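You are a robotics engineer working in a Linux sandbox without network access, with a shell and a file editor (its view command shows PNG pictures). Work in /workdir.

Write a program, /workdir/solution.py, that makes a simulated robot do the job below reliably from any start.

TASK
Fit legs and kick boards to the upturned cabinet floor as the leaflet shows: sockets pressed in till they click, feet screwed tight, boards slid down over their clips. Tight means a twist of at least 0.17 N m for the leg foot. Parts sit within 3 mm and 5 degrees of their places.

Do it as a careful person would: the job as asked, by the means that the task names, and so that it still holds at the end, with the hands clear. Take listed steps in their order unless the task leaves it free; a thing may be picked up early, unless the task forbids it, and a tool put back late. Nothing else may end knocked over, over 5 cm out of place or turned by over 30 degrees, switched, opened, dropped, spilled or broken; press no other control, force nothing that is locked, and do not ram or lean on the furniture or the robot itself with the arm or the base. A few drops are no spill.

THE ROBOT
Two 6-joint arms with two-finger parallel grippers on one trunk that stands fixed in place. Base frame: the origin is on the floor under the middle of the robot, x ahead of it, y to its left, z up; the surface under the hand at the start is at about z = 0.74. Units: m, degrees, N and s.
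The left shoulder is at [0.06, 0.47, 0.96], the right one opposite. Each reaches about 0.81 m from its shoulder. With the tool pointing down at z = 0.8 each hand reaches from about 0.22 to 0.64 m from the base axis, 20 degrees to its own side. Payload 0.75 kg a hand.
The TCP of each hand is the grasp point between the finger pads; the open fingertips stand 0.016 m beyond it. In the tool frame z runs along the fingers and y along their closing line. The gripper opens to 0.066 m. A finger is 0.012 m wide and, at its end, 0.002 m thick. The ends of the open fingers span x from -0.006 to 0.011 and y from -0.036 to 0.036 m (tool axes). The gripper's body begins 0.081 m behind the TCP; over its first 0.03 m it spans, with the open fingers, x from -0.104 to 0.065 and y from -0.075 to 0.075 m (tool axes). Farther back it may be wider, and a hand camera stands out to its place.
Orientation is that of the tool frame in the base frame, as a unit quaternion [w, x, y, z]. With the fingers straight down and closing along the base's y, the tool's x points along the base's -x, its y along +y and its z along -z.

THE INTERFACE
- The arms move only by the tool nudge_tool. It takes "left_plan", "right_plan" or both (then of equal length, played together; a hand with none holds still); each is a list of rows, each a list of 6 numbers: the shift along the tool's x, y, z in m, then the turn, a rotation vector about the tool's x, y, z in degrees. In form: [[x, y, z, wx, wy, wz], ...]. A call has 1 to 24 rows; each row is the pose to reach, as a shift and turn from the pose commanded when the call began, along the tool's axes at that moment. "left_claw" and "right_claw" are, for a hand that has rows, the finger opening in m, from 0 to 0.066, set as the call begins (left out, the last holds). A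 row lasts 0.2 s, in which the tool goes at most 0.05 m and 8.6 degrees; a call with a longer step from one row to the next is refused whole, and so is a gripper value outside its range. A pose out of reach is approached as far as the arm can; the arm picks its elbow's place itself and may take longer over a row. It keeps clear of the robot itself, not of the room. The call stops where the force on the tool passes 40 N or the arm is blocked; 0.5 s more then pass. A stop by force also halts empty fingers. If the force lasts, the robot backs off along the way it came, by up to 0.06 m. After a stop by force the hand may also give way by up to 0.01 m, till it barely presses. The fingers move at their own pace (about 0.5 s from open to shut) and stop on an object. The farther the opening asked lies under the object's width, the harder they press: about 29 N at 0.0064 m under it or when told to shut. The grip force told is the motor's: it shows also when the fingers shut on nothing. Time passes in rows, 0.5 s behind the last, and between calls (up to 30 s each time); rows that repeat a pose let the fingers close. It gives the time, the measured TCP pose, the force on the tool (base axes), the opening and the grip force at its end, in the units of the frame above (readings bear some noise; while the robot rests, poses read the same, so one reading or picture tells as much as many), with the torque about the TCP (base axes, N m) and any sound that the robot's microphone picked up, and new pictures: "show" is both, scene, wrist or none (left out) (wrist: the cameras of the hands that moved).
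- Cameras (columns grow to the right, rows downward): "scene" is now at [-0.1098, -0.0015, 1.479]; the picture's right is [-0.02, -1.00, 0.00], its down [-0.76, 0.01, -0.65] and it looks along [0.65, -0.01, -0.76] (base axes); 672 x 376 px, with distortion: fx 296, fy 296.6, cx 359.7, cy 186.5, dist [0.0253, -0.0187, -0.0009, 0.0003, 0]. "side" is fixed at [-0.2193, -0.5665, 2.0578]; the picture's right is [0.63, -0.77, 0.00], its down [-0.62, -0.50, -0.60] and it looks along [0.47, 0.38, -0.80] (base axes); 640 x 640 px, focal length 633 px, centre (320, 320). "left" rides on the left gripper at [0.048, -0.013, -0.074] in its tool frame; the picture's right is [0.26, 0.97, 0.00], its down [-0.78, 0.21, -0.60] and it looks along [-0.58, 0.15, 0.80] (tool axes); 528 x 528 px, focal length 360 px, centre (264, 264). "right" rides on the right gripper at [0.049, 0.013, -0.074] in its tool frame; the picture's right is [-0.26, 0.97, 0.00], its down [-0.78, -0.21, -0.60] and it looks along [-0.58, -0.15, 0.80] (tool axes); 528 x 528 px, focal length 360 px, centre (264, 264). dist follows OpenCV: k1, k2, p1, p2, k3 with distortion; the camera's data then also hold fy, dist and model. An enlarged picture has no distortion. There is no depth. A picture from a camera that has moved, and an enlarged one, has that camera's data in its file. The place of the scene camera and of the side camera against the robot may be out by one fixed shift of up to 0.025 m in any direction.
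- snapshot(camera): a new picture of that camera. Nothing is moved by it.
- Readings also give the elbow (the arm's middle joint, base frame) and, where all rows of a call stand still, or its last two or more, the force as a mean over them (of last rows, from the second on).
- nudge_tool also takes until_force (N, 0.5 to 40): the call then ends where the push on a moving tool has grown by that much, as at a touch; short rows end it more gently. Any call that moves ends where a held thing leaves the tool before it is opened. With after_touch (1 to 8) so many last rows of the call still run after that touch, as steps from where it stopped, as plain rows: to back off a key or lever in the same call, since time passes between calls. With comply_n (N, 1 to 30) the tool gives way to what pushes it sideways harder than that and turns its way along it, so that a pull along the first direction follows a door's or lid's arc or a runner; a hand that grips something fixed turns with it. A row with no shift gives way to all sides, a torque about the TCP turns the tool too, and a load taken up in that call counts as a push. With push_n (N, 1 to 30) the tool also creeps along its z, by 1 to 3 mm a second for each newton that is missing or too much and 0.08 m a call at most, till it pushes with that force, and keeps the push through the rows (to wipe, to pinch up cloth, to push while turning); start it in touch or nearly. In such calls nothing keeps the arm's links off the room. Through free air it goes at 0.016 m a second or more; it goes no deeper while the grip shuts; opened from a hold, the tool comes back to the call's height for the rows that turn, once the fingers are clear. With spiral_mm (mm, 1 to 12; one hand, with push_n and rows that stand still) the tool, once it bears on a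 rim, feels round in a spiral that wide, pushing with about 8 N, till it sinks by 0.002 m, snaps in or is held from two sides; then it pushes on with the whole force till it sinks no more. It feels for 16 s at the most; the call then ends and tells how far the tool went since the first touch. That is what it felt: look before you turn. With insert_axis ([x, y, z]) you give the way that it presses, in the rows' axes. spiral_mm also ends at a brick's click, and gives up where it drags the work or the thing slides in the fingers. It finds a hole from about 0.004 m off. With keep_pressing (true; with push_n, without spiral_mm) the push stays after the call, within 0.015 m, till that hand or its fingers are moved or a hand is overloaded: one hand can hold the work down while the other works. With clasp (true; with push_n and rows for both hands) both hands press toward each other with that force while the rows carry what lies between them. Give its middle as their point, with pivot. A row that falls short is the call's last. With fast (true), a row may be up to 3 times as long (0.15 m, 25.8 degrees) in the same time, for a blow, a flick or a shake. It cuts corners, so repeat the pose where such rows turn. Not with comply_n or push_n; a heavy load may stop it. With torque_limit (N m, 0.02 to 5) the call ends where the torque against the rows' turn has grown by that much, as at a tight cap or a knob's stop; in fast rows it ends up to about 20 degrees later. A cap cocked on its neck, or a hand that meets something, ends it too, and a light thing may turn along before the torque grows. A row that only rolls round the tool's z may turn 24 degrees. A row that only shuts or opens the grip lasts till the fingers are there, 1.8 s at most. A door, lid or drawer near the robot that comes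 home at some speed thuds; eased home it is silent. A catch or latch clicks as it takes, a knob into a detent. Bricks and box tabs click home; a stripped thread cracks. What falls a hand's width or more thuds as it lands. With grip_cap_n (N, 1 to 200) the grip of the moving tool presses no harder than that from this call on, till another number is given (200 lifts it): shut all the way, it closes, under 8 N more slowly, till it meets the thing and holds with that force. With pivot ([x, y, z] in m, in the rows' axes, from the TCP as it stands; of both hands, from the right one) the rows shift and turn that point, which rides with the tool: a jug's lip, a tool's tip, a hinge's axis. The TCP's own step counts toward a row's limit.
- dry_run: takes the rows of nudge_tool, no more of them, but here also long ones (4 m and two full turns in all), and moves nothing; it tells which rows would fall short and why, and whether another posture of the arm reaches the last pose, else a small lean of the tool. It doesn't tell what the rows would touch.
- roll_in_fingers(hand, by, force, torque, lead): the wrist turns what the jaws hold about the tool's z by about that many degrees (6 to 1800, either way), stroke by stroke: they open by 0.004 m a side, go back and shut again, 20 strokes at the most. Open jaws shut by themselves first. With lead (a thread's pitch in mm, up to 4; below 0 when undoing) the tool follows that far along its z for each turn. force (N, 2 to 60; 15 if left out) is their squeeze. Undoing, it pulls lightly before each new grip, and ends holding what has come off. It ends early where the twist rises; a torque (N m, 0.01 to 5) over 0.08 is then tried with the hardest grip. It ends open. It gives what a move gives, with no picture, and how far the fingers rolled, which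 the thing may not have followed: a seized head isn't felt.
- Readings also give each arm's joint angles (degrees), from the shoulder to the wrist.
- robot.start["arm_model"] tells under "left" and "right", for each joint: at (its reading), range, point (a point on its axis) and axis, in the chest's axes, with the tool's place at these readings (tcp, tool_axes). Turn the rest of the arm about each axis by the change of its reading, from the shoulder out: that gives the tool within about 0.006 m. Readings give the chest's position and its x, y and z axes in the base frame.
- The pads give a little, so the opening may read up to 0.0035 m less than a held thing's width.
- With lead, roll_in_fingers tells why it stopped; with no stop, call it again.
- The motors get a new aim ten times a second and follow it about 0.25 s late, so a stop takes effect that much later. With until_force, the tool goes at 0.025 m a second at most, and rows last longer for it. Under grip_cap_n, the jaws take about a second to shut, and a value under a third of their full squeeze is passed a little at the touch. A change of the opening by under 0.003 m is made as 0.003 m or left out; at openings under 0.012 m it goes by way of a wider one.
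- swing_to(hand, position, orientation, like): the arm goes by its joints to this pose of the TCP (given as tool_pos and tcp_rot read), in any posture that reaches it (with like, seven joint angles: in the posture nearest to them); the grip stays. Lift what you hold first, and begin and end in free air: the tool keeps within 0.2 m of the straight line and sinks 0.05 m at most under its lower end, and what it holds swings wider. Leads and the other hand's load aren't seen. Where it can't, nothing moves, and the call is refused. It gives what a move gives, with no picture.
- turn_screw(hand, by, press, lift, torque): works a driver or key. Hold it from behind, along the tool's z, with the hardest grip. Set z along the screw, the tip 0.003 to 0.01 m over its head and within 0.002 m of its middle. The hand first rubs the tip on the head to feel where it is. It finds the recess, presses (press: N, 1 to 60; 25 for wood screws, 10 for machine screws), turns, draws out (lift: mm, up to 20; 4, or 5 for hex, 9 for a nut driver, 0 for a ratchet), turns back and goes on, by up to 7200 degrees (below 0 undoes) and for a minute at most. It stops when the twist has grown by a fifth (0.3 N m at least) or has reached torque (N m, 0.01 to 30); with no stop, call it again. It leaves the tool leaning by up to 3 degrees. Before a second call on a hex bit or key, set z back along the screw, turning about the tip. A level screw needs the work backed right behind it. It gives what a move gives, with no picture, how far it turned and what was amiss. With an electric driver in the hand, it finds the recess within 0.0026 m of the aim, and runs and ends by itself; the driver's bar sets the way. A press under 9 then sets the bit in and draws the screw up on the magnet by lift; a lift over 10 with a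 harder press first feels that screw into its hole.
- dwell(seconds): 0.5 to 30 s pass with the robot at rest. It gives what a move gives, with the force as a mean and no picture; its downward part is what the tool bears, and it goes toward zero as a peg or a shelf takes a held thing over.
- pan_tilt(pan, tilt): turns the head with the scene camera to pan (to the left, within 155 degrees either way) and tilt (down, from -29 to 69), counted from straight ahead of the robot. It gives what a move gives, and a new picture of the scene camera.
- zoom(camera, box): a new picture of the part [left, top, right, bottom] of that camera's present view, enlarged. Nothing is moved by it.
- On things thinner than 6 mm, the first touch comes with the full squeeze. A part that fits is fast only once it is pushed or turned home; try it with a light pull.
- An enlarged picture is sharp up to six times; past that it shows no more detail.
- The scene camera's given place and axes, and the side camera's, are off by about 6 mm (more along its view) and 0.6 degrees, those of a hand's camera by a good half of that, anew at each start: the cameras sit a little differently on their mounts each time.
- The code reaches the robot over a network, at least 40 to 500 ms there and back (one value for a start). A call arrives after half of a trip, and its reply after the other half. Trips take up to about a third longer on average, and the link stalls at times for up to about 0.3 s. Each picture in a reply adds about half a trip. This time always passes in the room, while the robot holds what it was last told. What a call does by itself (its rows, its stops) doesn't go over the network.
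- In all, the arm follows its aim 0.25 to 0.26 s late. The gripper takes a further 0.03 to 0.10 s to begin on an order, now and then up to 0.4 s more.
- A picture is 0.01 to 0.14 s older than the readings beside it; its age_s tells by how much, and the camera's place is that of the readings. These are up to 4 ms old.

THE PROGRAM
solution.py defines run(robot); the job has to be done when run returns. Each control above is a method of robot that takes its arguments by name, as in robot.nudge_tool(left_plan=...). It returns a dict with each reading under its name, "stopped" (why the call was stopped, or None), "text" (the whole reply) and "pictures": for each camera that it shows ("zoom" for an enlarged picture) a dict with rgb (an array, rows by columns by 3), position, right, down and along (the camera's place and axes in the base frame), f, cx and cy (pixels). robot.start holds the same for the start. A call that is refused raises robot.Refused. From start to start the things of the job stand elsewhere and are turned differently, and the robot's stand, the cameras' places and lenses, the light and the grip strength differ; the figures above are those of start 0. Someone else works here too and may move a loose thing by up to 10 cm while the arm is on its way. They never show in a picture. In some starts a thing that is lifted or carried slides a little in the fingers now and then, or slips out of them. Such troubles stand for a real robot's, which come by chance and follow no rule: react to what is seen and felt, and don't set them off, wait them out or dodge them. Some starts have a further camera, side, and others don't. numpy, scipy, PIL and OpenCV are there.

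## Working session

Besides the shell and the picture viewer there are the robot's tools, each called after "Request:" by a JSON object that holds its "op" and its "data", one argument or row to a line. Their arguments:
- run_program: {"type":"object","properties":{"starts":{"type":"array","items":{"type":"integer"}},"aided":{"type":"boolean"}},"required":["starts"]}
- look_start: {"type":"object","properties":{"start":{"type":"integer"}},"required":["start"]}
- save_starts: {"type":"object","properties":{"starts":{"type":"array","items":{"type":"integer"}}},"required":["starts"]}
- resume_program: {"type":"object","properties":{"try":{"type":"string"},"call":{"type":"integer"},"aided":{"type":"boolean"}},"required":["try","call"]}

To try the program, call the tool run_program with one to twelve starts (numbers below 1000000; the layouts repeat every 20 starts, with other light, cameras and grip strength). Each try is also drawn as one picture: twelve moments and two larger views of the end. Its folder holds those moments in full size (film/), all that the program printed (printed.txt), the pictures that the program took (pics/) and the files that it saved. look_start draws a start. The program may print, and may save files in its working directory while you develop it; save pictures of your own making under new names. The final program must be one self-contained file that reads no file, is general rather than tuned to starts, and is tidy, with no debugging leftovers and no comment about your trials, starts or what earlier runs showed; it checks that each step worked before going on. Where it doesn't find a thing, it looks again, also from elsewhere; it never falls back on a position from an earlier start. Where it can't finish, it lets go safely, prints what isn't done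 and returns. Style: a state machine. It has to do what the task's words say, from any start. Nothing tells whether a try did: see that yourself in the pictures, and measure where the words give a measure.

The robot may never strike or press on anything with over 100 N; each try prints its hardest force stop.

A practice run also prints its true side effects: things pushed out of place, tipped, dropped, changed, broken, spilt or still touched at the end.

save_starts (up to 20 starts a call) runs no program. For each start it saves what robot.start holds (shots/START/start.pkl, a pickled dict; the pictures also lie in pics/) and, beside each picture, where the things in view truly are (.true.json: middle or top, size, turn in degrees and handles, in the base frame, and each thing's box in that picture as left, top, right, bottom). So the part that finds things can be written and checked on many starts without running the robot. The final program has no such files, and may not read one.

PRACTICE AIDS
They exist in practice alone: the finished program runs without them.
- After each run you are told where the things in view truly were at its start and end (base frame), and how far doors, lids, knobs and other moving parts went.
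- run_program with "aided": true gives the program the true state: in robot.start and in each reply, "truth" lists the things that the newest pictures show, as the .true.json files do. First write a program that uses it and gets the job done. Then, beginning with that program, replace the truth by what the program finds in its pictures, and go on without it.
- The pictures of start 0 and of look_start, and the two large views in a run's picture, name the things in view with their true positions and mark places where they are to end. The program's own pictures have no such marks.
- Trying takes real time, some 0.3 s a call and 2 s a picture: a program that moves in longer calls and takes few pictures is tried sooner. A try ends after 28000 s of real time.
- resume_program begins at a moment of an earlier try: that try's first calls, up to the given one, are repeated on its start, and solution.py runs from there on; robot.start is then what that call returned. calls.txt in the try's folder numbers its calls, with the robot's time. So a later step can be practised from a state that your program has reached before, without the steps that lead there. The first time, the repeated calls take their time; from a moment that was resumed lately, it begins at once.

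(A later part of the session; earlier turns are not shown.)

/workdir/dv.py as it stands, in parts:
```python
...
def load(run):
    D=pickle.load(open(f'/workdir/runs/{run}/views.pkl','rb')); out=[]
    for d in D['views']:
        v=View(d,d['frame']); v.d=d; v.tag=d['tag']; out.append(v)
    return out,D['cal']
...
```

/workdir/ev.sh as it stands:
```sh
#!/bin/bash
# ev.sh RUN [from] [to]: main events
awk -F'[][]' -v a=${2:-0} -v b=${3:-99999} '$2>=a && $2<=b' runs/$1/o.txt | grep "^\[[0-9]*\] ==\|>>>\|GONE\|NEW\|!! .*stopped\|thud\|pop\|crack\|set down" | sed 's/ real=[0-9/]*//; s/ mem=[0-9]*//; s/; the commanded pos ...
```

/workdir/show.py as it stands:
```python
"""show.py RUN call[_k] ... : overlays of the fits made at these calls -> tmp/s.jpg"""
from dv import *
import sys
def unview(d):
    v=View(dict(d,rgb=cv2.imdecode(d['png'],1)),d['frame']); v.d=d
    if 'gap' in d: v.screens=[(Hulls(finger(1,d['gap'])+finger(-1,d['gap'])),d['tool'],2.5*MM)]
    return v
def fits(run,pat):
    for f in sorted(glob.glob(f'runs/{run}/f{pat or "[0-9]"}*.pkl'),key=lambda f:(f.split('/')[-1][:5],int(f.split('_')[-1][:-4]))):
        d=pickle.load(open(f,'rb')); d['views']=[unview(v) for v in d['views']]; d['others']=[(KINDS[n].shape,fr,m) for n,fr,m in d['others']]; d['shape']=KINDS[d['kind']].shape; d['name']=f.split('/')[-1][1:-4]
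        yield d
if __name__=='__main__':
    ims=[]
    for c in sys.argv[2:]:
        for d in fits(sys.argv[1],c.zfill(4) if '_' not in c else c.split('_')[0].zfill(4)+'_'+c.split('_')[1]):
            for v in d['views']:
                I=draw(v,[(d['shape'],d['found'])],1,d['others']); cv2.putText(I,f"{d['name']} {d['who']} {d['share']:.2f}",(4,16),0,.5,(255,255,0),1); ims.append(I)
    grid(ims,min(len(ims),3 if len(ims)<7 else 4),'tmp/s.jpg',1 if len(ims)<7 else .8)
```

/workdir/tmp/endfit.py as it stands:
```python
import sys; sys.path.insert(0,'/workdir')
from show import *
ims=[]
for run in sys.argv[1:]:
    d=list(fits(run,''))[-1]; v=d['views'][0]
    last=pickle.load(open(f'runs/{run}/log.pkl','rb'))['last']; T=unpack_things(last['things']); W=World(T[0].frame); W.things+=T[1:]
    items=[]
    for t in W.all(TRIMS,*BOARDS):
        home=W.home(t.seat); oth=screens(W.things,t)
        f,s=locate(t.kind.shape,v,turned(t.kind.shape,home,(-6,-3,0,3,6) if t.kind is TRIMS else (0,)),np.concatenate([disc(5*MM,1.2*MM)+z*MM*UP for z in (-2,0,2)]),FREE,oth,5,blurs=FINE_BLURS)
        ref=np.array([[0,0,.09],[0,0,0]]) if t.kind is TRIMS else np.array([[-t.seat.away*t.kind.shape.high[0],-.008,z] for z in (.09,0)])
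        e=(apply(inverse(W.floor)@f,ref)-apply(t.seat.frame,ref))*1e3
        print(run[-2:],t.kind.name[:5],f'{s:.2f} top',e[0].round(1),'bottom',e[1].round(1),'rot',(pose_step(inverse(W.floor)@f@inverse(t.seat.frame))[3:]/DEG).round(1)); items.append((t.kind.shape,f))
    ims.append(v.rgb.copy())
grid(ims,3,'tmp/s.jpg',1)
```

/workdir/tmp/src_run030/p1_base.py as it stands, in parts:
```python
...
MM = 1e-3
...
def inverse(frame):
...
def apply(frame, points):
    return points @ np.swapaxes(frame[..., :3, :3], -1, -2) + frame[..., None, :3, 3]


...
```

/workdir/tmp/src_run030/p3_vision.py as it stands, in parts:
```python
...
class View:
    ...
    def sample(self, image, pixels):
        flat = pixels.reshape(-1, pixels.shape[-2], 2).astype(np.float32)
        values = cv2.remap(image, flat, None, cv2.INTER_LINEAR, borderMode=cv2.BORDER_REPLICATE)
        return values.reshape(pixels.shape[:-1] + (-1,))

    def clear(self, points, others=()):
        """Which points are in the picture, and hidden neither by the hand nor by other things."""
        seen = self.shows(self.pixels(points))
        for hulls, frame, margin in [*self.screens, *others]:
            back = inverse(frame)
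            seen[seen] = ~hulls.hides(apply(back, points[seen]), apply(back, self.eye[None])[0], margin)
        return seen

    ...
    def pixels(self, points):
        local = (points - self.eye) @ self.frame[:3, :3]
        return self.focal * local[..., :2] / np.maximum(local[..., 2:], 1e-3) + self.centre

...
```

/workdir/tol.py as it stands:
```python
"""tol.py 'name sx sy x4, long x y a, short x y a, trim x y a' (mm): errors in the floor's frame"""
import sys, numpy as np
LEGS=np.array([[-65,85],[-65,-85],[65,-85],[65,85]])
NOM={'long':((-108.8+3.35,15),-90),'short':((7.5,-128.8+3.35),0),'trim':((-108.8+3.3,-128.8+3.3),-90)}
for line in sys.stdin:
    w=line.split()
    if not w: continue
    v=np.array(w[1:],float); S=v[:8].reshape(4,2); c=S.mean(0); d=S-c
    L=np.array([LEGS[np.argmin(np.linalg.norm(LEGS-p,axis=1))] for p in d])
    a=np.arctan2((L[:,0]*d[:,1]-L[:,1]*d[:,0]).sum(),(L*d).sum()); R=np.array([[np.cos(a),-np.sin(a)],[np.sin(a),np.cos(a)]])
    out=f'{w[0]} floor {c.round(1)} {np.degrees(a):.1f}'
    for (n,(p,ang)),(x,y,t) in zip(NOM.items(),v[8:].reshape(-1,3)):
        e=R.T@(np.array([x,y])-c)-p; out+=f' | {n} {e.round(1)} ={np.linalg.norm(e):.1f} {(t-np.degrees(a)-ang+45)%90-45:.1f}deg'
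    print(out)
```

View /workdir/tmp/s.jpg

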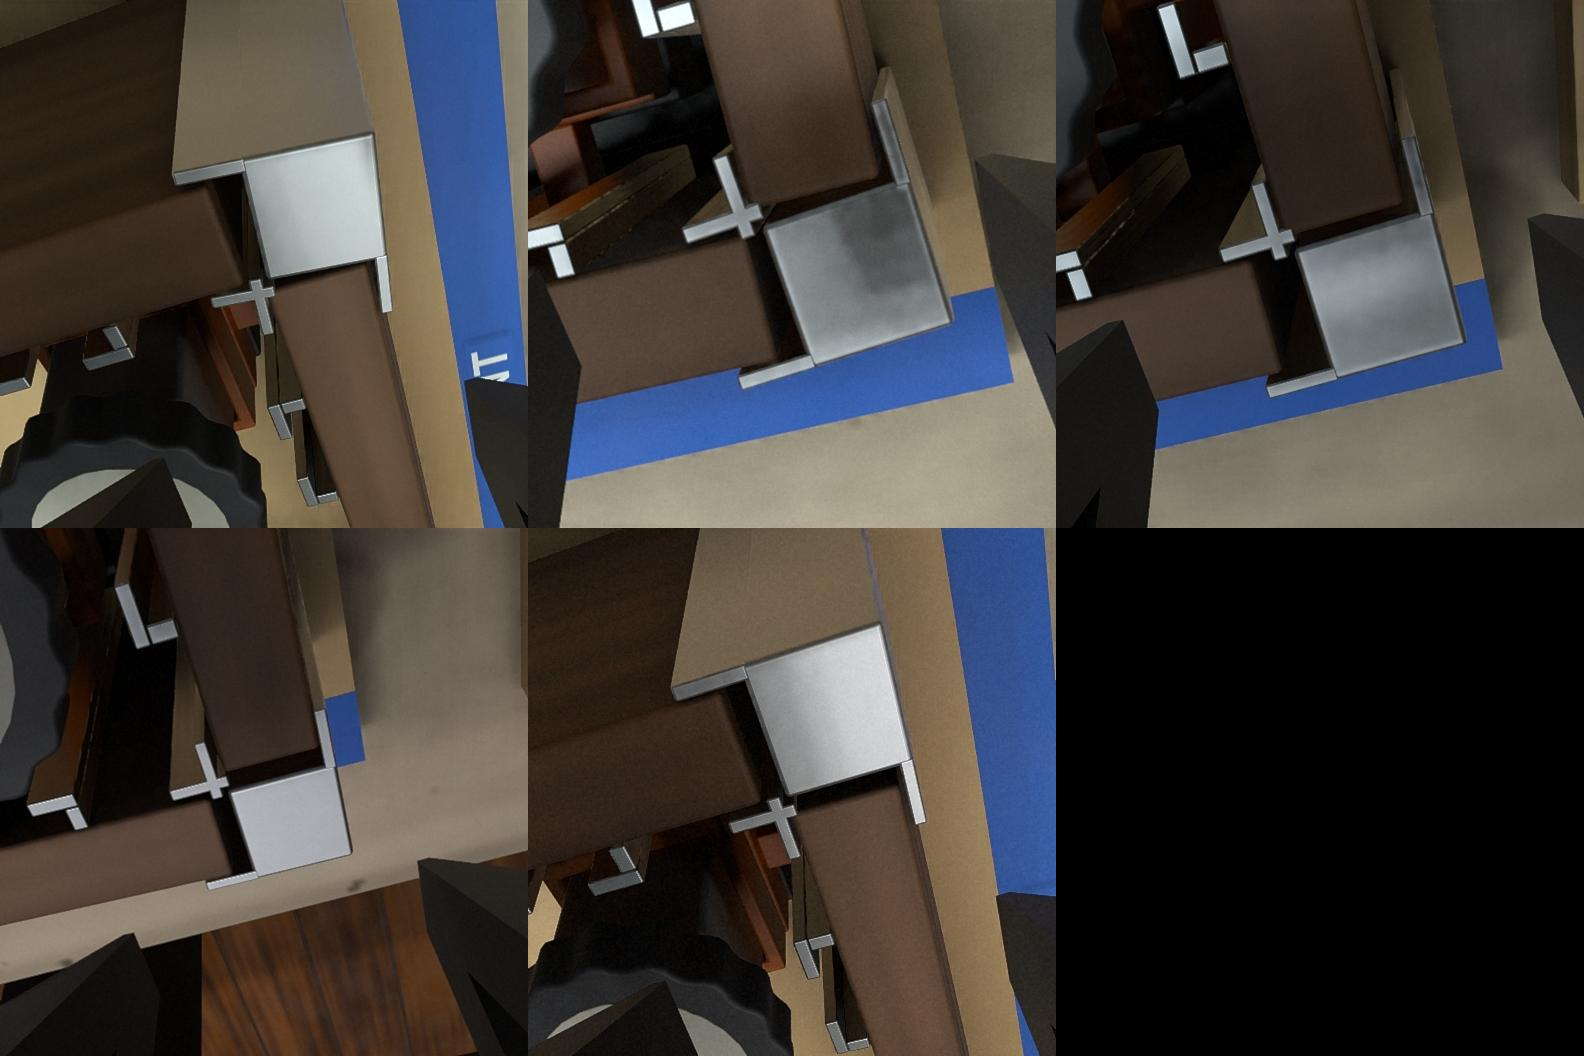

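```bash
cd /workdir; for s in 30 39 54; do echo == $s; awk '/== corner trim/{p=1} p' runs/030_start$s/o.txt | awk '/guide/{q=1} q' | grep -v "floor\|board short\|board long" | cut -c1-100; done
```

```text
== 30
[1105]   guide long board [ 0.1  0.9 -1.1] [ 0.  0. -0.] 0.80
[1107]   in hand [-0.08 -0.01 -0.18  0.08 -0.15 -0.16] gap 26.6 0.66
[1108]   guide short board [ 0.1  0.1 -0.9] [ 0.  0. -0.] 0.69
[1108]   entry [ 0.12  0.11 -1.   -0.04] tilt 10 [  52.   19.   87.   -9.   69. -123.]
[1110]     to 0.0 F0: [-4.8 -4.4  5.  -0.2 -0.   0.1] [3. 4. 0.]
[1111]     to -5.5 F0: [-4.  -4.4 -1.   0.1 -0.4 -0. ] [ 4.  4. 12.]
[1112]   in hand [-0.93  0.35 -0.2  -0.24 -0.7   0.01] gap 26.6 0.65
[1113]     to 8.0 F0: [-6.  -7.6  1.8 -0.7  0.5 -0. ] [ 0. -1. -2.]
[1113]   touch -0.5
[1114]     to 0.0 F0: [-0.3 -0.   8.4  0.   0.  -0.1] [6. 6. 1.]
[1115]     to 0.0 F0: [-2.6 -4.8 -2.2  0.2 -0.3 -0.3] [6. 7. 0.]
[1116]     to -4.0 F2: [-4.1 -5.6 -9.7 -0.2  0.3 -0.2] [-0. -0.  2.]
[1116]   spread 4.5 True [  50.   40.   55.   -6.   99. -129.]
[1118]     to -2.0 F0: [ -2.4  -3.6 -21.6  14.  -14.6  -0.2] [1. 1. 1.]
[1119]   in hand [-0.06 -0.11  0.44  0.    0.25  0.02] gap 26.6 0.66
[1119]   hooked True [ -2.6  -4.3 -22.2   0.3  -0.4  -0.2] [1. 1. 1.]
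[1120]     to -33.7 F0: [  0.5   1.7 -34.4   0.4  -0.    0. ] [0. 0. 0.]
[1121]     to -46.4 F0: [  0.9   1.7 -45.9   0.4  -0.    0.2] [1. 0. 1.]
[1122]     to -57.9 F0: [  0.9  -0.4 -57.3   0.1  -0.2  -0.3] [1. 1. 1.]
[1123]     to -69.3 F0: [  0.8  -0.4 -69.2   0.1  -0.1  -0.2] [1. 1. 2.]
[1124]     to -72.5 F0: [  0.9  -0.4 -71.6   0.1  -0.2  -0.2] [2. 1. 1.]
[1127]   gauge corner trim -0.5 0.90
[1132] == finish t=2693 real=3085/2799 mem=565
[1132] >>> All parts are fitted.
[1132] END t=2693 real=3085/2799
== 39
[1003]   guide long board [-1.4  1.2 -3. ] [ 0.   0.  -0.1] 0.78
[1005]   in hand [-0.21  0.04  0.16  0.02  0.03  0.18] gap 26.7 0.63
[1006]   guide short board [-0.5 -0.1 -1.6] [0. 0. 0.] 0.75
[1006]   entry [-1.41 -0.01 -2.29 -0.05] tilt 15 [  32.   17.   92.   13.   84. -146.]
[1008]     to 0.0 F0: [-4.9 -5.1  4.4  0.   0.4 -0. ] [1. 0. 1.]
[1009]     to -5.5 F0: [-4.6 -4.8  0.9  0.3 -0.  -0.2] [ 4.  1. 13.]
[1010]   in hand [-0.22  0.02 -0.16  0.02 -0.22 -0.01] gap 26.7 0.59
[1011]     to 8.0 F0: [-4.3 -5.2  9.9 -0.1 -0.2 -0.3] [-0.  0. -2.]
[1011]   touch 1.6
[1012]     to 0.0 F0: [-0.3  0.   8.8  0.   0.   0. ] [ 6.  4. -1.]
[1013]     to 0.0 F0: [-3.7 -3.8 -3.   0.1 -0.5  0.1] [ 6.  5. -1.]
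[1014]     to -4.0 F2: [-4.5 -3.1 -8.5  0.2 -0.4  0. ] [1. 1. 2.]
[1014]   spread 4.5 True [  34.   35.   68.   11.  108. -140.]
[1016]     to -2.0 F0: [ -3.   -1.6 -19.7  13.5 -14.9   0.1] [1. 2. 1.]
[1017]   in hand [ 0.24 -0.27  0.01  0.14  0.17 -0.03] gap 26.7 0.61
[1017]   hooked True [ -3.7  -2.  -17.6   0.1  -0.5  -0. ] [1. 2. 1.]
[1018]     to -31.2 F0: [  0.8   1.2 -31.3  -0.   -0.4   0.1] [ 1. -0.  1.]
[1019]     to -43.3 F0: [ -0.    0.5 -43.4  -0.   -0.3   0.3] [-0.  2.  1.]
[1020]     to -55.4 F0: [  0.1   0.7 -55.    0.   -0.3   0.4] [ 1. -0.  0.]
[1021]     to -67.0 F0: [ -0.4   0.7 -67.2   0.1  -0.   -0. ] [ 0. -0.  1.]
[1022]     to -73.4 F0: [ -0.   -0.5 -73.6  -0.1  -0.1   0.1] [-0.  0.  1.]
[1025]   gauge corner trim -0.1 0.77
[1030] == finish t=2561 real=2723/2357 mem=639
[1030] >>> All parts are fitted.
[1030] END t=2561 real=2723/2357
== 54
[1136]   guide long board [-0.3  1.6 -2.2] [ 0.   0.  -0.2] 0.85
[1138]   in hand [-0.06 -0.03 -0.18  0.11 -0.11 -0.  ] gap 26.6 0.79
[1139]   guide short board [ 1.  -0.  -1.7] [0. 0. 0.] 0.67
[1139]   entry [-0.37 -0.   -1.93 -0.09] tilt 12 [ 34.   7. 106.  11.  60. -58.]
[1141]     to 0.0 F0: [-4.1 -4.3  3.9  0.1 -0.2 -0.2] [0. 0. 1.]
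[1142]     to -5.5 F0: [-4.2 -0.9  0.3  0.7 -0.1 -0. ] [ 2.  3. 13.]
[1143]   in hand [ 3.48  0.87 -1.55 -0.66  2.61  0.07] gap 26.6 0.80
[1144]     to 8.0 F0: [-5.6 -2.8 10.7 -0.2  0.2  0.2] [ 0.  1. -1.]
[1144]   touch 1.1
[1145]     to 0.0 F0: [-0.9 -0.3  9.6 -0.1  0.1 -0.1] [ 3.  3. -0.]
[1146]     to 0.0 F0: [-3.6 -2.9 -3.1  0.4 -0.2  0.5] [4. 4. 0.]
[1147]     to -4.0 F2: [-4.3 -3.7 -8.8  0.2 -0.   0.5] [1. 1. 2.]
[1147]   spread 4.5 True [ 35.  23.  85.   8.  82. -52.]
[1149]     to -2.0 F0: [ -2.9  -1.4 -19.3  14.  -14.2   0.5] [2. 1. 2.]
[1150]   in hand [ 0.31 -0.05 -0.17  0.1   0.19  0.2 ] gap 26.6 0.77
[1150]   hooked True [ -3.4  -1.6 -18.2  -0.2   0.1   0.2] [2. 1. 2.]
[1151]     to -31.3 F0: [  0.4   1.  -30.9  -0.1   0.2   0.2] [ 1. -0.  1.]
[1152]     to -42.9 F0: [  0.3   0.5 -42.6  -0.1   0.2   0.2] [ 1. -0.  2.]
[1153]     to -54.6 F0: [  0.2   0.1 -54.7  -0.1   0.1   0. ] [1. 0. 1.]
[1154]     to -66.7 F0: [  0.2   0.  -66.8  -0.    0.1  -0.3] [1. 1. 0.]
[1155]     to -73.2 F0: [  0.2   0.5 -73.7  -0.    0.2  -0.2] [0. 0. 1.]
[1158]   gauge corner trim -0.0 0.81
[1162] == finish t=3117 real=3214/2894 mem=373
[1162] >>> All parts are fitted.
[1162] END t=3117 real=3214/2894
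```

```bash
cd /workdir && ./ev.sh 030_start25 | sed -n '1,200p' | cut -c1-110; cat rg.sh; ./rg.sh 030_start25 788 862 | cut -c1-100
```

```text
[65]   NEW [('strip', 461, -126, 0.49, 'up')] missing []
[65] == socket #0 left at [475. 627. 760.] tilt 0 cost 0.0 t=88
[87] == socket #1 left at [342. 308. 760.] tilt 40 cost 0.8 t=161
[142]  the socket would not go in.
[143]   set down at [319. 359. 740.]
[154] == inspect t=335
[156] == socket #1 left at [464. 329. 760.] tilt 35 cost 0.8 t=335
[180] == socket #2 left at [319. 359. 760.] tilt 0 cost 0.0 t=386
[201] == socket #3 left at [720. 378. 760.] tilt 25 cost 5.4 t=427
[210]   set down at [463.  71. 758.]
[222]   GONE [('post', [649.0, 273.0], np.float64(0.66))]
[228]   NEW [('post', 630, 220, 0.8, 'LYING')] missing []
[228] == socket #3 left at [463.  71. 778.] tilt 0 cost 0.0 t=474
[254] == post #4 left at [595. 459. 780.] tilt 0 cost 0.0 t=530
[276] == post #5 left at [687. 451. 780.] tilt 35 cost 0.7 t=579
[303] == post #6 left at [476. 429. 780.] tilt 0 cost 0.0 t=636
[326] == post #7 left at [630. 220. 755.] tilt 30 cost 6.2 t=680
[337]   set down at [365. 128. 773.]
[349] == post #7 left at [351. 165. 773.] tilt 50 cost 1.5 t=763
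[352] == post #7 left at [355. 166. 773.] tilt 30 cost 1.0 t=772
[364]  the socket was not made out past the post.
[365]   set down at [475. 107. 758.]
[377] == inspect t=835
[379] == post #7 left at [475. 107. 798.] tilt 0 cost 0.0 t=835
[404] == clip #8 left at [398. 649. 747.] tilt 10 cost 0.6 t=885
[429] == clip #9 left at [361. 518. 747.] tilt 5 cost 0.6 t=939
[457] == clip #10 left at [493. 536. 747.] tilt 40 cost 1.1 t=994
[485] == clip #11 left at [638. 339. 747.] tilt 5 cost 0.6 t=1052
[510] == foot #12 left at [284.   5. 759.] tilt 0 cost 0.0 t=1102
[534] == fasten t=1159
[601] == foot #13 left at [ 285. -112.  759.] tilt 25 cost 0.4 t=1315
[625] == fasten t=1368
[716] == foot #14 right at [ 673. -230.  759.] tilt 50 cost 1.4 t=1618
[740] == fasten t=1669
[808] == foot #15 right at [ 668. -109.  759.] tilt 40 cost 2.0 t=1821
[859]  the foot would not go in.
[860]   set down at [283. 179. 740.]
[872] == inspect t=1987
[878] == foot #15 left at [283. 179. 759.] tilt 5 cost 0.0 t=1999
[930]  the foot would not go in.
[931]   set down at [283. -61. 740.]
[943] == inspect t=2169
[949] == foot #15 left at [283. -61. 759.] tilt 5 cost 0.0 t=2181
[1002]  the foot would not go in.
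[1003]   set down at [283. -61. 740.]
[1014] == inspect t=2356
[1020] == foot #15 left at [283. -61. 759.] tilt 5 cost 0.0 t=2368
[1073]  the foot would not go in.
[1074]   set down at [283. -61. 740.]
[1086] == inspect t=2542
[1092] == foot #15 left at [283. -61. 759.] tilt 5 cost 0.0 t=2554
[1143]  the foot would not go in.
[1144]   set down at [283. -61. 740.]
[1155] == inspect t=2720
[1161] == foot #15 left at [283. -61. 759.] tilt 5 cost 0.0 t=2733
[1213]  the foot would not go in.
[1214]   set down at [283. -61. 740.]
[1225] >>> Not done: 1 x foot, 1 x long board, 1 x short board, 1 x corner trim
#!/bin/bash
# rg.sh RUN from to: full log
awk -F'[][]' -v a=$2 -v b=$3 '$2>=a && $2<=b' runs/$1/o.txt | grep -v "free\|floor \[.*\] 0\.[0-9]*$" | sed 's/ real=[0-9/]*//; s/; the commanded pose.*//; s/  */ /g' | cut -c1-130
[788] gauge foot 1.2 0.72
[790] wheel n=7 sq=12 twist 0.20 [0.4 1. 0.5 0. 0. 0.2]
[792] wheel n=7 sq=12 twist 0.11 [ 0.6 0.3 0. -0.2 -0.2 0.3]
[793] gauge foot 0.4 0.69
[795] wheel n=7 sq=14 twist 0.21 [-0.6 0.1 1.1 0.1 -0. 0. ]
[797] wheel n=7 sq=14 twist 0.26 [-0.1 0.5 1.4 0. -0. -0.2]
[798] gauge foot 0.5 0.69
[800] wheel n=7 sq=16 twist 0.35 [ 0.8 -0.2 1.1 -0.2 -0.2 -0. ]
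[802] wheel n=7 sq=16 twist 0.36 [ 0.1 0.4 1. -0. -0.1 0.2]
[808] == foot #15 right at [ 668. -109. 759.] tilt 40 cost 2.0 t=1821 mem=831
[811] seen [ 0.7 -0.5 0. 0. 0. 0. ] 0.28
[816] in hand [-0.9 -0.65 1.18 -1.19 0.31 -1.87] gap 47.0 0.59
[819] in hand [ 0.1 -0.55 -0.21 0.89 0.04 0.5 ] gap 47.0 0.58
[820] guide post [ 0.6 -0. -1. ] [ 0.6 -0.7 -0.1] 0.63
[820] entry [ 0.56 -0. -1.01 -0.09] tilt 40 [ 50. 32. 88. 29. 25. -39.]
[821] to 0.0 F0: [ 2. -1.5 3.3 0.1 -0.2 -0.4] [0. 1. 2.]
[822] to 0.0 F0: [-0.6 0.7 2. -0.3 0.1 0.2] [0. 0. 2.]
[823] to -5.5 F1: [ 0.9 4. 1.2 1. -0.4 -0. ] [ 0. -0. 9.]
[824] to -5.5 F1: [-0.5 2. 1. 0.9 -0.3 -0.1] [-1. -1. 7.]
[825] to -5.5 F1: [-1.1 0.8 0.8 0.6 -0.4 0.3] [-2. -2. 8.]
[826] to -5.5 F1: [-0.2 1.9 0.9 0.8 -0.6 0.3] [-2. -2. 10.]
[827] to -5.5 F1: [-0.8 0.5 0.9 0.8 -0.5 0.1] [-2. -1. 8.]
[828] to -5.5 F1: [ 0. -0.1 1. 0.8 -0.3 -0.1] [ 0. -0. 8.]
[829] to -5.5 F1: [ 0.9 -0.4 0.6 0.7 -0.5 -0.1] [ 0. -2. 8.]
[830] to -5.5 F1: [-0.4 -1.1 0.8 0.7 -0.4 0. ] [-1. -0. 8.]
[831] to 10.0 F0: [-1.8 -2.5 10.1 -0.1 0. 0.2] [ 0. -1. -3.]
[833] in hand [ 0.05 1.11 -0.17 1.16 0.47 2.6 ] gap 47.0 0.59
[834] guide post [ 0.4 -0.1 -0.3] [-0.4 -0. -0.6] 0.65
[834] entry [ 0.44 -0.05 -0.32 -0.58] tilt 41 [ 49. 32. 88. 32. 25. -44.]
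[835] to 0.0 F0: [-2.6 -1.9 2.8 -0.2 0.1 0.3] [0. 1. 0.]
[836] to 0.0 F0: [-1. -0.6 3.3 0.2 0.2 -0.2] [1. 1. 1.]
[837] to -5.5 F1: [ 1.7 1. 0.2 0.6 -0.5 -0.2] [-1. -1. 8.]
[838] to -5.5 F1: [-0.7 0.7 0.5 0.7 -0.3 0.1] [-1. -1. 7.]
[839] to -5.5 F1: [-0.7 0. 0.3 0.6 -0.4 0. ] [-2. -2. 7.]
[840] to -5.5 F1: [ 2.2 -0.1 0.2 0.5 -0.5 0. ] [-2. -2. 7.]
[841] to -5.5 F1: [ 1.8 -0.9 0.3 0.6 -0.5 -0.4] [ 0. -1. 7.]
[842] to -5.5 F1: [ 0.3 -0.9 0.5 0.7 -0.5 -0.1] [0. 0. 7.]
[843] to -5.5 F1: [ 1. 0.7 0.4 0.5 -0.7 0.1] [-2. -3. 7.]
[844] to -5.5 F1: [-0.7 -0.4 0.3 0.7 -0.5 -0. ] [-1. 0. 7.]
[845] to 10.0 F0: [-1.1 -1.8 9.6 -0.3 -0.1 0.1] [ 0. -0. -3.]
[847] in hand [ 0.4 -1.05 -0.48 -0.39 0.41 -1.41] gap 47.0 0.58
[848] guide post [ 0.6 -0.2 -0.1] [-0.1 0. -0.5] 0.65
[848] entry [ 0.58 -0.2 -0.14 -0.51] tilt 41 [ 50. 32. 88. 32. 24. -43.]
[849] to 0.0 F0: [-3.9 -0.3 2.4 0.2 0.1 0.3] [1. 1. 1.]
[850] to 0.0 F0: [-1.3 0.1 2.8 -0.1 -0.1 0.2] [0. 0. 2.]
[851] to -5.5 F1: [ 0.8 0.7 0.2 0.5 -0.5 -0.1] [-2. -1. 7.]
[852] to -5.5 F1: [ 0.9 0.1 0.1 0.5 -0.6 -0.2] [-1. -1. 7.]
[853] to -5.5 F1: [-0.9 0.2 0.3 0.4 -0.5 0.2] [-4. -2. 7.]
[854] to -5.5 F1: [ 3. 1.2 0.1 0.8 -0.6 -0.3] [ 0. -1. 7.]
[855] to -5.5 F1: [ 1.4 -0.7 0.3 0.6 -0.7 -0.1] [ 0. -2. 7.]
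[856] to -5.5 F1: [-0.2 -0.9 0.2 0.7 -0.5 0.1] [-0. -0. 7.]
[857] to -5.5 F1: [ 1.9 0.4 0.2 0.5 -0.5 -0.2] [-0. -1. 7.]
[858] to -5.5 F1: [-0.8 -1.5 0.3 0.7 -0.5 -0. ] [-1. -2. 7.]
[859] to 10.0 F0: [-0.5 -2.1 9.7 -0.3 -0.2 0.1] [ 1. 0. -2.]
[859] >>> Setback: the foot would not go in.
[860] set down at [283. 179. 740.]
[862] in hand [-0.08 0.61 0.38 0.27 0.49 0.86] gap 47.0 0.59
```

```bash
cd /workdir && ./rg.sh 030_start25 200 404 | grep -v " to -\| to [0-9]" | cut -c1-110; ls runs/030_start25/f03[2-8]* | xargs -n1 basename | tr '\n' ' '; python3 show.py 030_start25 328 334 351 354 360 820
```

```text
[201] == socket #3 left at [720. 378. 760.] tilt 25 cost 5.4 t=427 mem=520
[203] seen [ 0.3 0.7 0. 0. 0. -0.1] 0.85
[210] in hand [-2.64 -0.53 1.04 -0.01 -0.23 -0.97] gap 40.2 0.73
[210] set down at [463. 71. 758.]
[213] in hand [-0.15 0.05 -0.02 -0.04 -0.4 0.09] gap 40.2 0.77
[222] GONE [('post', [649.0, 273.0], np.float64(0.66))]
[228] NEW [('post', 630, 220, 0.8, 'LYING')] missing []
[228] == socket #3 left at [463. 71. 778.] tilt 0 cost 0.0 t=474 mem=520
[231] seen [-0. -0.5 0. 0. 0. -0.1] 0.81
[236] in hand [-0.19 -0.25 -0.11 0.1 -0.2 -0.12] gap 39.7 0.75
[238] in hand [ 0.03 0.01 -0.14 -0.04 -0.09 0.01] gap 39.7 0.71
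[239] entry [ 0.56 -0.16 0.3 0.02] tilt 0 [-52. 57. 48. -1. 77. 39.]
[246] !! nudge_tool snap None
[254] == post #4 left at [595. 459. 780.] tilt 0 cost 0.0 t=530 mem=520
[256] seen [0.1 0.7 0. 0. 0. 0.3] 0.75
[261] in hand [-0.26 0.1 0.18 -0.52 -0.17 0.14] gap 28.9 0.81
[263] in hand [ 0.03 -0.06 -0.07 0.05 -0. -0.21] gap 28.9 0.80
[264] guide socket [0.2 0.3 1.8] [ 0. 0. -0.] 0.77
[264] entry [ 0.21 0.35 1.84 -0.03] tilt 0 [-29. 50. 50. -1. 81. -28.]
[272] gauge post 0.4 0.78
[276] == post #5 left at [687. 451. 780.] tilt 35 cost 0.7 t=579 mem=520
[278] seen [-0.2 1.1 0. 0. 0. 0.6] 0.85
[283] in hand [-1.16 0.38 0.53 -0.73 -0.71 0.12] gap 29.2 0.79
[286] in hand [0.07 0.07 0.02 0.17 0.34 0.33] gap 29.2 0.80
[287] guide socket [-0.1 0.4 0.7] [ 0. 0. -0.] 0.78
[287] entry [-0.13 0.37 0.68 -0.03] tilt 35 [-50. 57. 44. 29. 60. -61.]
[298] gauge post 0.2 0.85
[303] == post #6 left at [476. 429. 780.] tilt 0 cost 0.0 t=636 mem=520
[305] seen [-0.1 0.4 0. 0. 0. 0.2] 0.76
[310] in hand [-0.1 -0.03 0.14 -0.26 -0.18 -0.36] gap 29.2 0.78
[312] in hand [ 0.06 -0.14 -0.02 0.09 0.01 0.04] gap 29.2 0.77
[313] guide socket [0.1 0.2 1.5] [ 0. 0. -0.] 0.86
[313] entry [ 0.09 0.22 1.52 -0.02] tilt 0 [-38. 28. 91. -1. 62. -36.]
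[322] gauge post 1.2 0.80
[326] == post #7 left at [630. 220. 755.] tilt 30 cost 6.2 t=680 mem=831
[328] seen [ 0.1 -0.2 0. 0. 0. 0.2] 0.73
[337] in hand [-2.65 0.36 -2.42 1.18 0.21 -0.34] gap 28.9 0.93
[337] set down at [365. 128. 773.]
[341] in hand [ 0.08 -0.09 -0.08 -0.15 0.04 -0.02] gap 28.9 0.92
[349] == post #7 left at [351. 165. 773.] tilt 50 cost 1.5 t=763 mem=831
[352] seen [-17.4 78. 0. 0. 0. 179.1] 0.85
[352] == post #7 left at [355. 166. 773.] tilt 30 cost 1.0 t=772 mem=831
[355] seen [ 0.7 0.9 0.1 -0.3 -0.7 -0. ] 0.70
[360] in hand [ 1.62 -0.09 -0.02 -0.25 0.4 -0.05] gap 28.9 0.94
[363] in hand [ 0.71 0.06 0.79 -0.03 0.01 -0.02] gap 28.9 0.96
[364] >>> Setback: the socket was not made out past the post.
[365] set down at [475. 107. 758.]
[367] in hand [-0.7 0.04 -0.79 -0.06 0.36 0. ] gap 28.9 0.93
[377] == inspect t=835 mem=831
[379] == post #7 left at [475. 107. 798.] tilt 0 cost 0.0 t=835 mem=831
[382] seen [ 1.6 -3.2 0. 0. 0. -1.3] 0.66
[387] in hand [ 0.78 -0.05 0.17 -0.23 -0.1 -0.62] gap 28.9 0.69
[389] in hand [ 0.07 -0.17 -0.11 0.12 0.04 0.03] gap 28.9 0.66
[390] guide socket [0.8 0.1 0.8] [ 0. 0. -0.] 0.78
[390] entry [ 0.77 0.09 0.78 -0.03] tilt 1 [-52. 54. 43. -1. 85. 39.]
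[399] gauge post 0.6 0.64
[404] == clip #8 left at [398. 649. 747.] tilt 10 cost 0.6 t=885 mem=831
f0322_42.pkl f0328_43.pkl f0337_44.pkl f0341_45.pkl f0352_46.pkl f0355_47.pkl f0360_48.pkl f0363_49.pkl f0364_50.pkl f0367_51.pkl f0382_52.pkl f0387_53.pkl f0389_54.pkl 
```

```bash
cd /workdir && python3 show.py 030_start25 328 337 352 355 360 364 382 820
```

```text
(no output)
```

View /workdir/tmp/s.jpg

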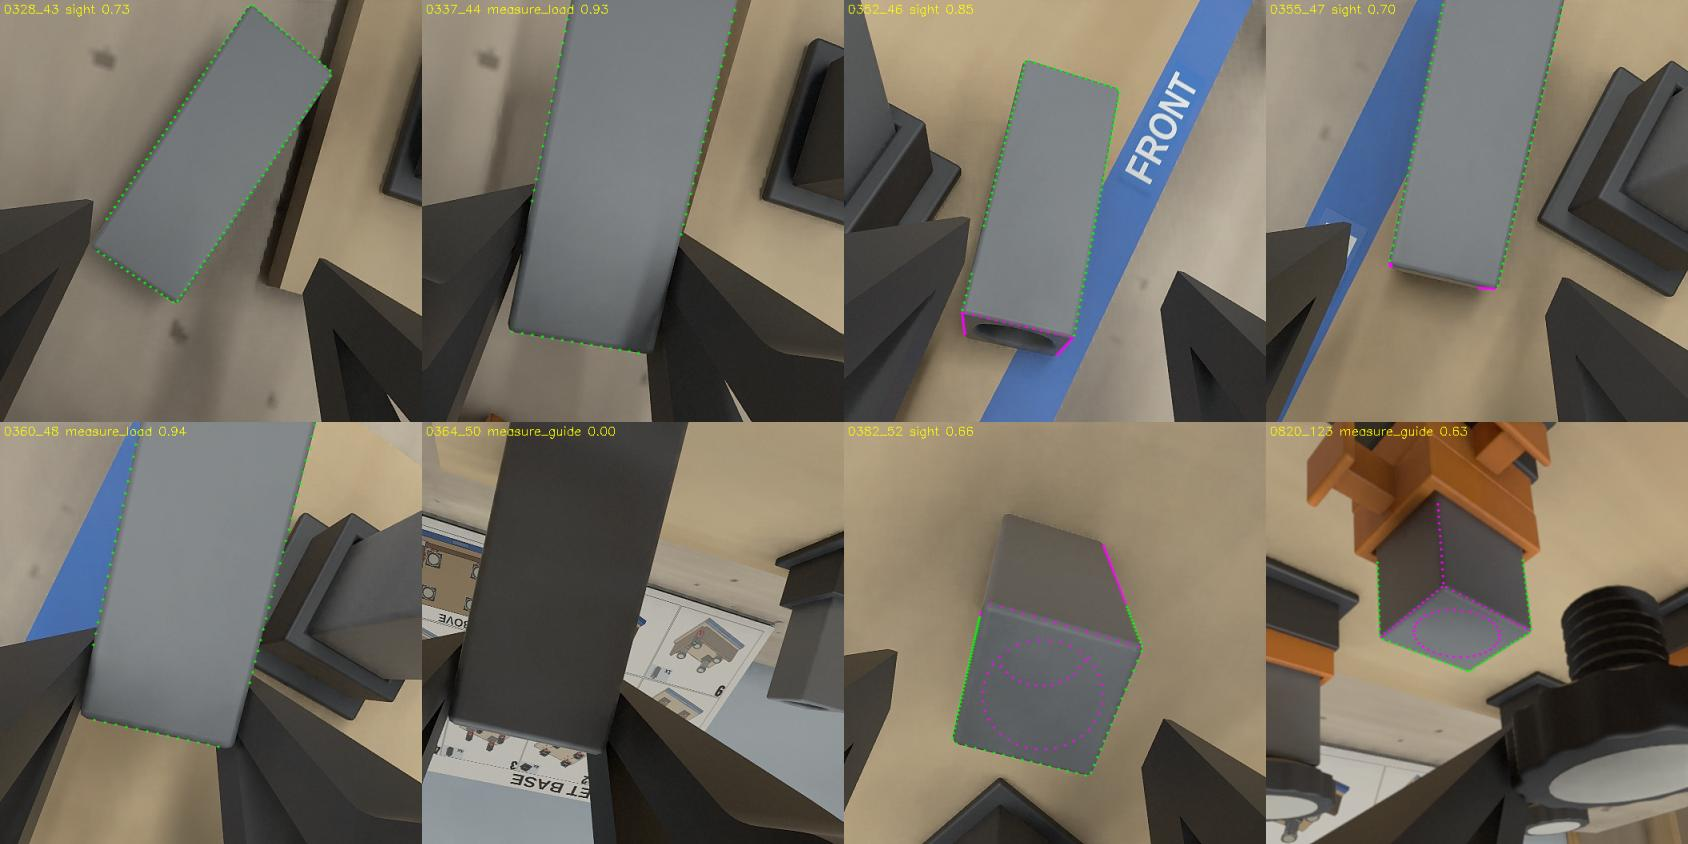

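```bash
cd /workdir; cat lg.py; python3 lg.py 030_start25 201 216 | cut -c1-200; cat > tmp/bore.py <<'EOF'
import sys; sys.path.insert(0,'/workdir')
from show import *
ang=np.arange(24)*np.pi/12
def stat(v,f):
    eye=apply(inverse(f),v.eye[None])[0]; top=eye[2]>.04; z=.0799*top
    facing=abs(eye[2]-z)/np.linalg.norm(eye-[0,0,z])
    if 0<eye[2]<.08: return None
    rings=[apply(f,np.c_[np.cos(ang)*r*MM,np.sin(ang)*r*MM,np.full(24,z)]) for r in (9.6,13)]
    ok=v.clear(rings[0])&v.clear(rings[1])
    if ok.sum()<8: return None
    a,b=[v.sample(v.shades,v.pixels(p[ok])).mean(1) for p in rings]
    return top,facing,ok.sum(),np.median(b-a),np.median(abs(b-a)),np.mean(abs(b-a))
rows=[]
for run in sorted(glob.glob('runs/030*')+glob.glob('runs/028*')):
    run=run.split('/')[1]
    for fn in sorted(glob.glob(f'runs/{run}/f[0-9]*.pkl')):
        d=pickle.load(open(fn,'rb'))
        if d['kind']!='post' or d['who']=='measure_guide' and run!='030_start25': continue
        s=stat(unview(d['views'][0]),d['found'])
        if s: rows.append((s[4],run,fn.split('/')[-1][:5],d['who'],*s))
rows.sort()
for r in rows[:40]: print(r[1:4],np.round(r[4:],2))
print(len(rows),np.percentile([r[0] for r in rows],[25,50,75]))
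EOF
python3 tmp/bore.py
```

```text
"""lg.py RUN from to : per-call readings"""
from lib import *
import sys,pickle
D=pickle.load(open(f'runs/{sys.argv[1]}/log.pkl','rb')); job=unpack(D['last'],None)
for l in D['log']:
    if int(sys.argv[2])<=l['n']<=int(sys.argv[3]):
        r,k=l['reply'],l['args']
        if 'time_s' not in r: print(l['n'],l['name'],k); continue
        h=job.hands[0 if 'left_plan' in k or k.get('hand')=='left' else 1]; h.read(r)
        print(l['n'],l['name'][:5],h.side[0],len(k.get(h.side+'_plan',[])),k.get(h.side+'_claw',''),f"t={r['time_s']}",(h.tool[:3,3]*1e3).round(1),(h.joints/DEG).round(1),'F',h.force.round(),'M',h.moment,f'gap {h.opening*1e3:.1f}',r[h.side+'_grasp_force'],r.get('heard',''))
201 zoom {'camera': 'scene', 'box': [302, 83, 620, 261]}
202 nudge l 22 0.0546 t=435.7 [720.3 373.9 829.9] [ -5.6  59.7  39.9 -10.1  57.6  21.4] F [ 2. -0.  2.] M [0.03 0.03 0.01] gap 54.8 0.0 
203 zoom {'camera': 'left', 'box': [160, 0, 471, 311]}
204 nudge l 10  t=438.8 [726.  374.7 804.3] [ -5.5  63.5  37.4 -10.1  56.1  21.4] F [-5.  0.  1.] M [ 0.02  0.06 -0.03] gap 54.8 0.2 
205 nudge l 10  t=441.4 [726.2 378.7 800.4] [ -5.2  64.3  36.4 -10.   56.8  21.5] F [-9.  0.  1.] M [-0.03  0.04  0.03] gap 54.8 0.3 
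206 nudge l 9  t=443.9 [729.4 378.5 779.7] [-5.2 67.6 33.7 -9.9 56.2 21.4] F [-9.  2.  2.] M [-0.04 -0.03 -0.03] gap 54.8 0.0 
207 nudge l 10  t=446.5 [730.2 376.6 781. ] [-5.4 68.  32.6 -9.7 56.9 21.2] F [-6.  0.  2.] M [ 0.02  0.07 -0.02] gap 54.8 0.2 
208 nudge l 4 0.0 t=448.2 [732.4 375.7 780.5] [ -5.4  68.4  32.2 -10.   56.4  21.1] F [ 5. -0.  4.] M [0.15 0.19 0.06] gap 40.2 33.2 
209 nudge l 8  t=450.4 [732.6 375.4 822.7] [-5.4 65.5 29.7 -9.5 61.8 20. ] F [ 1. -1. -3.] M [-0.04 -0.05 -0.02] gap 40.2 33.1 
210 zoom {'camera': 'left', 'box': [131, 0, 497, 366]}
211 nudge l 24  t=456.5 [468.3  63.1 837.1] [-44.4  36.9  82.5  -1.4  36.5   2. ] F [ 1. -1.  1.] M [0.02 0.   0.05] gap 40.2 32.9 
212 nudge l 1  t=457.3 [468.5  62.8 829. ] [-44.4  37.7  82.7  -1.4  35.4   2. ] F [ 0. -0.  3.] M [0.03 0.02 0.01] gap 40.2 33.1 
213 zoom {'camera': 'left', 'box': [124, 0, 487, 363]}
214 nudge l 10  t=460.4 [468.4  63.5 803.5] [-44.4  40.5  82.9  -1.4  32.9   2. ] F [0. 0. 1.] M [ 0.03  0.03 -0.06] gap 40.2 33.5 
215 nudge l 6  t=462.2 [470.3  62.5 798.4] [-44.3  41.2  82.7  -1.4  32.    2. ] F [-4.  3.  5.] M [ 0.01  0.13 -0.06] gap 40.2 32.6 
216 nudge l 4 0.050600000000000006 t=464.9 [471.1  62.1 799.2] [-44.3  41.3  82.6  -1.4  32.    2. ] F [ 1. -2.  1.] M [ 0.02 -0.01 -0.02] gap 50.2 0.0 
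('030_start25', 'f1088', 'gauge') [ 1.    0.93 24.   -0.    0.    0.01]
('030_start25', 'f0945', 'gauge') [ 1.    0.92 24.    0.    0.01  0.01]
('030_start25', 'f0874', 'gauge') [ 1.    0.93 24.   -0.    0.01  0.01]
('030_start25', 'f0889', 'measure_guide') [ 1.    0.87 24.   -0.    0.01  0.02]
('030_start25', 'f0903', 'measure_guide') [ 1.    0.87 24.   -0.    0.01  0.02]
('030_start25', 'f0382', 'sight') [ 1.    0.9  24.   -0.01  0.01  0.01]
('030_start25', 'f0820', 'measure_guide') [ 1.    0.55 24.   -0.    0.01  0.02]
('030_start25', 'f1157', 'gauge') [ 1.    0.87 24.    0.    0.01  0.01]
('030_start25', 'f1117', 'measure_guide') [ 1.    0.95 24.   -0.01  0.01  0.02]
('030_start25', 'f1016', 'gauge') [ 1.    0.91 24.    0.01  0.01  0.01]
('030_start25', 'f0355', 'sight') [ 1.    0.03 24.   -0.    0.01  0.02]
('030_start25', 'f1103', 'measure_guide') [ 1.    0.96 24.    0.    0.02  0.02]
('030_start25', 'f0848', 'measure_guide') [ 1.    0.58 24.   -0.    0.02  0.03]
('030_start25', 'f0918', 'measure_guide') [ 1.    0.95 24.    0.    0.02  0.02]
('030_start25', 'f1131', 'measure_guide') [ 1.    0.95 24.   -0.01  0.02  0.02]
('030_start25', 'f1047', 'measure_guide') [ 1.    0.95 24.    0.01  0.02  0.03]
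('030_start25', 'f0834', 'measure_guide') [ 1.    0.6  24.   -0.01  0.02  0.02]
('030_start25', 'f1187', 'measure_guide') [ 1.    0.88 24.    0.02  0.02  0.03]
('030_start25', 'f1061', 'measure_guide') [ 1.    0.89 24.   -0.02  0.02  0.02]
('030_start25', 'f1201', 'measure_guide') [ 1.    0.87 24.    0.01  0.02  0.03]
('030_start25', 'f1173', 'measure_guide') [ 1.    0.97 24.   -0.02  0.02  0.05]
('030_start25', 'f0496', 'measure_guide') [ 1.    0.82 20.   -0.01  0.02  0.04]
('030_start25', 'f1034', 'measure_guide') [ 1.    0.95 24.    0.    0.02  0.03]
('030_start25', 'f0976', 'measure_guide') [ 1.    0.89 24.    0.02  0.03  0.03]
('030_start25', 'f0962', 'measure_guide') [ 1.    0.89 24.    0.02  0.03  0.03]
('030_start25', 'f0440', 'measure_guide') [ 1.    0.89 24.    0.03  0.03  0.04]
('030_start25', 'f0991', 'measure_guide') [ 1.    0.88 24.    0.02  0.03  0.03]
('030_start25', 'f0387', 'measure_load') [ 1.    0.76 24.   -0.04  0.04  0.07]
('030_start25', 'f0389', 'measure_load') [ 1.    0.76 24.    0.04  0.05  0.07]
('030_start30', 'f0316', 'measure_load') [ 1.    0.13 24.    0.03  0.05  0.15]
('028_start33', 'f0351', 'measure_load') [ 1.    0.05 24.    0.02  0.07  0.1 ]
('030_start25', 'f0399', 'gauge') [ 1.    0.89 24.    0.08  0.08  0.09]
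('028_start21', 'f0273', 'measure_load') [ 1.    0.04 23.   -0.05  0.08  0.16]
('030_start30', 'f0369', 'measure_load') [ 1.    0.07 24.    0.06  0.1   0.14]
('030_start27', 'f0304', 'measure_load') [ 1.    0.1  24.    0.08  0.11  0.18]
('030_start54', 'f0279', 'measure_load') [ 1.    0.06 22.    0.13  0.13  0.14]
('030_start30', 'f0354', 'measure_load') [ 1.    0.08 24.    0.12  0.19  0.17]
('030_start27', 'f0301', 'measure_load') [ 1.    0.11 24.    0.2   0.23  0.24]
('030_start54', 'f0242', 'measure_load') [ 1.    0.05 23.    0.27  0.27  0.25]
('030_start30', 'f0313', 'measure_load') [ 1.    0.15 24.    0.28  0.28  0.32]
217 [0.57 0.73 0.85]
```

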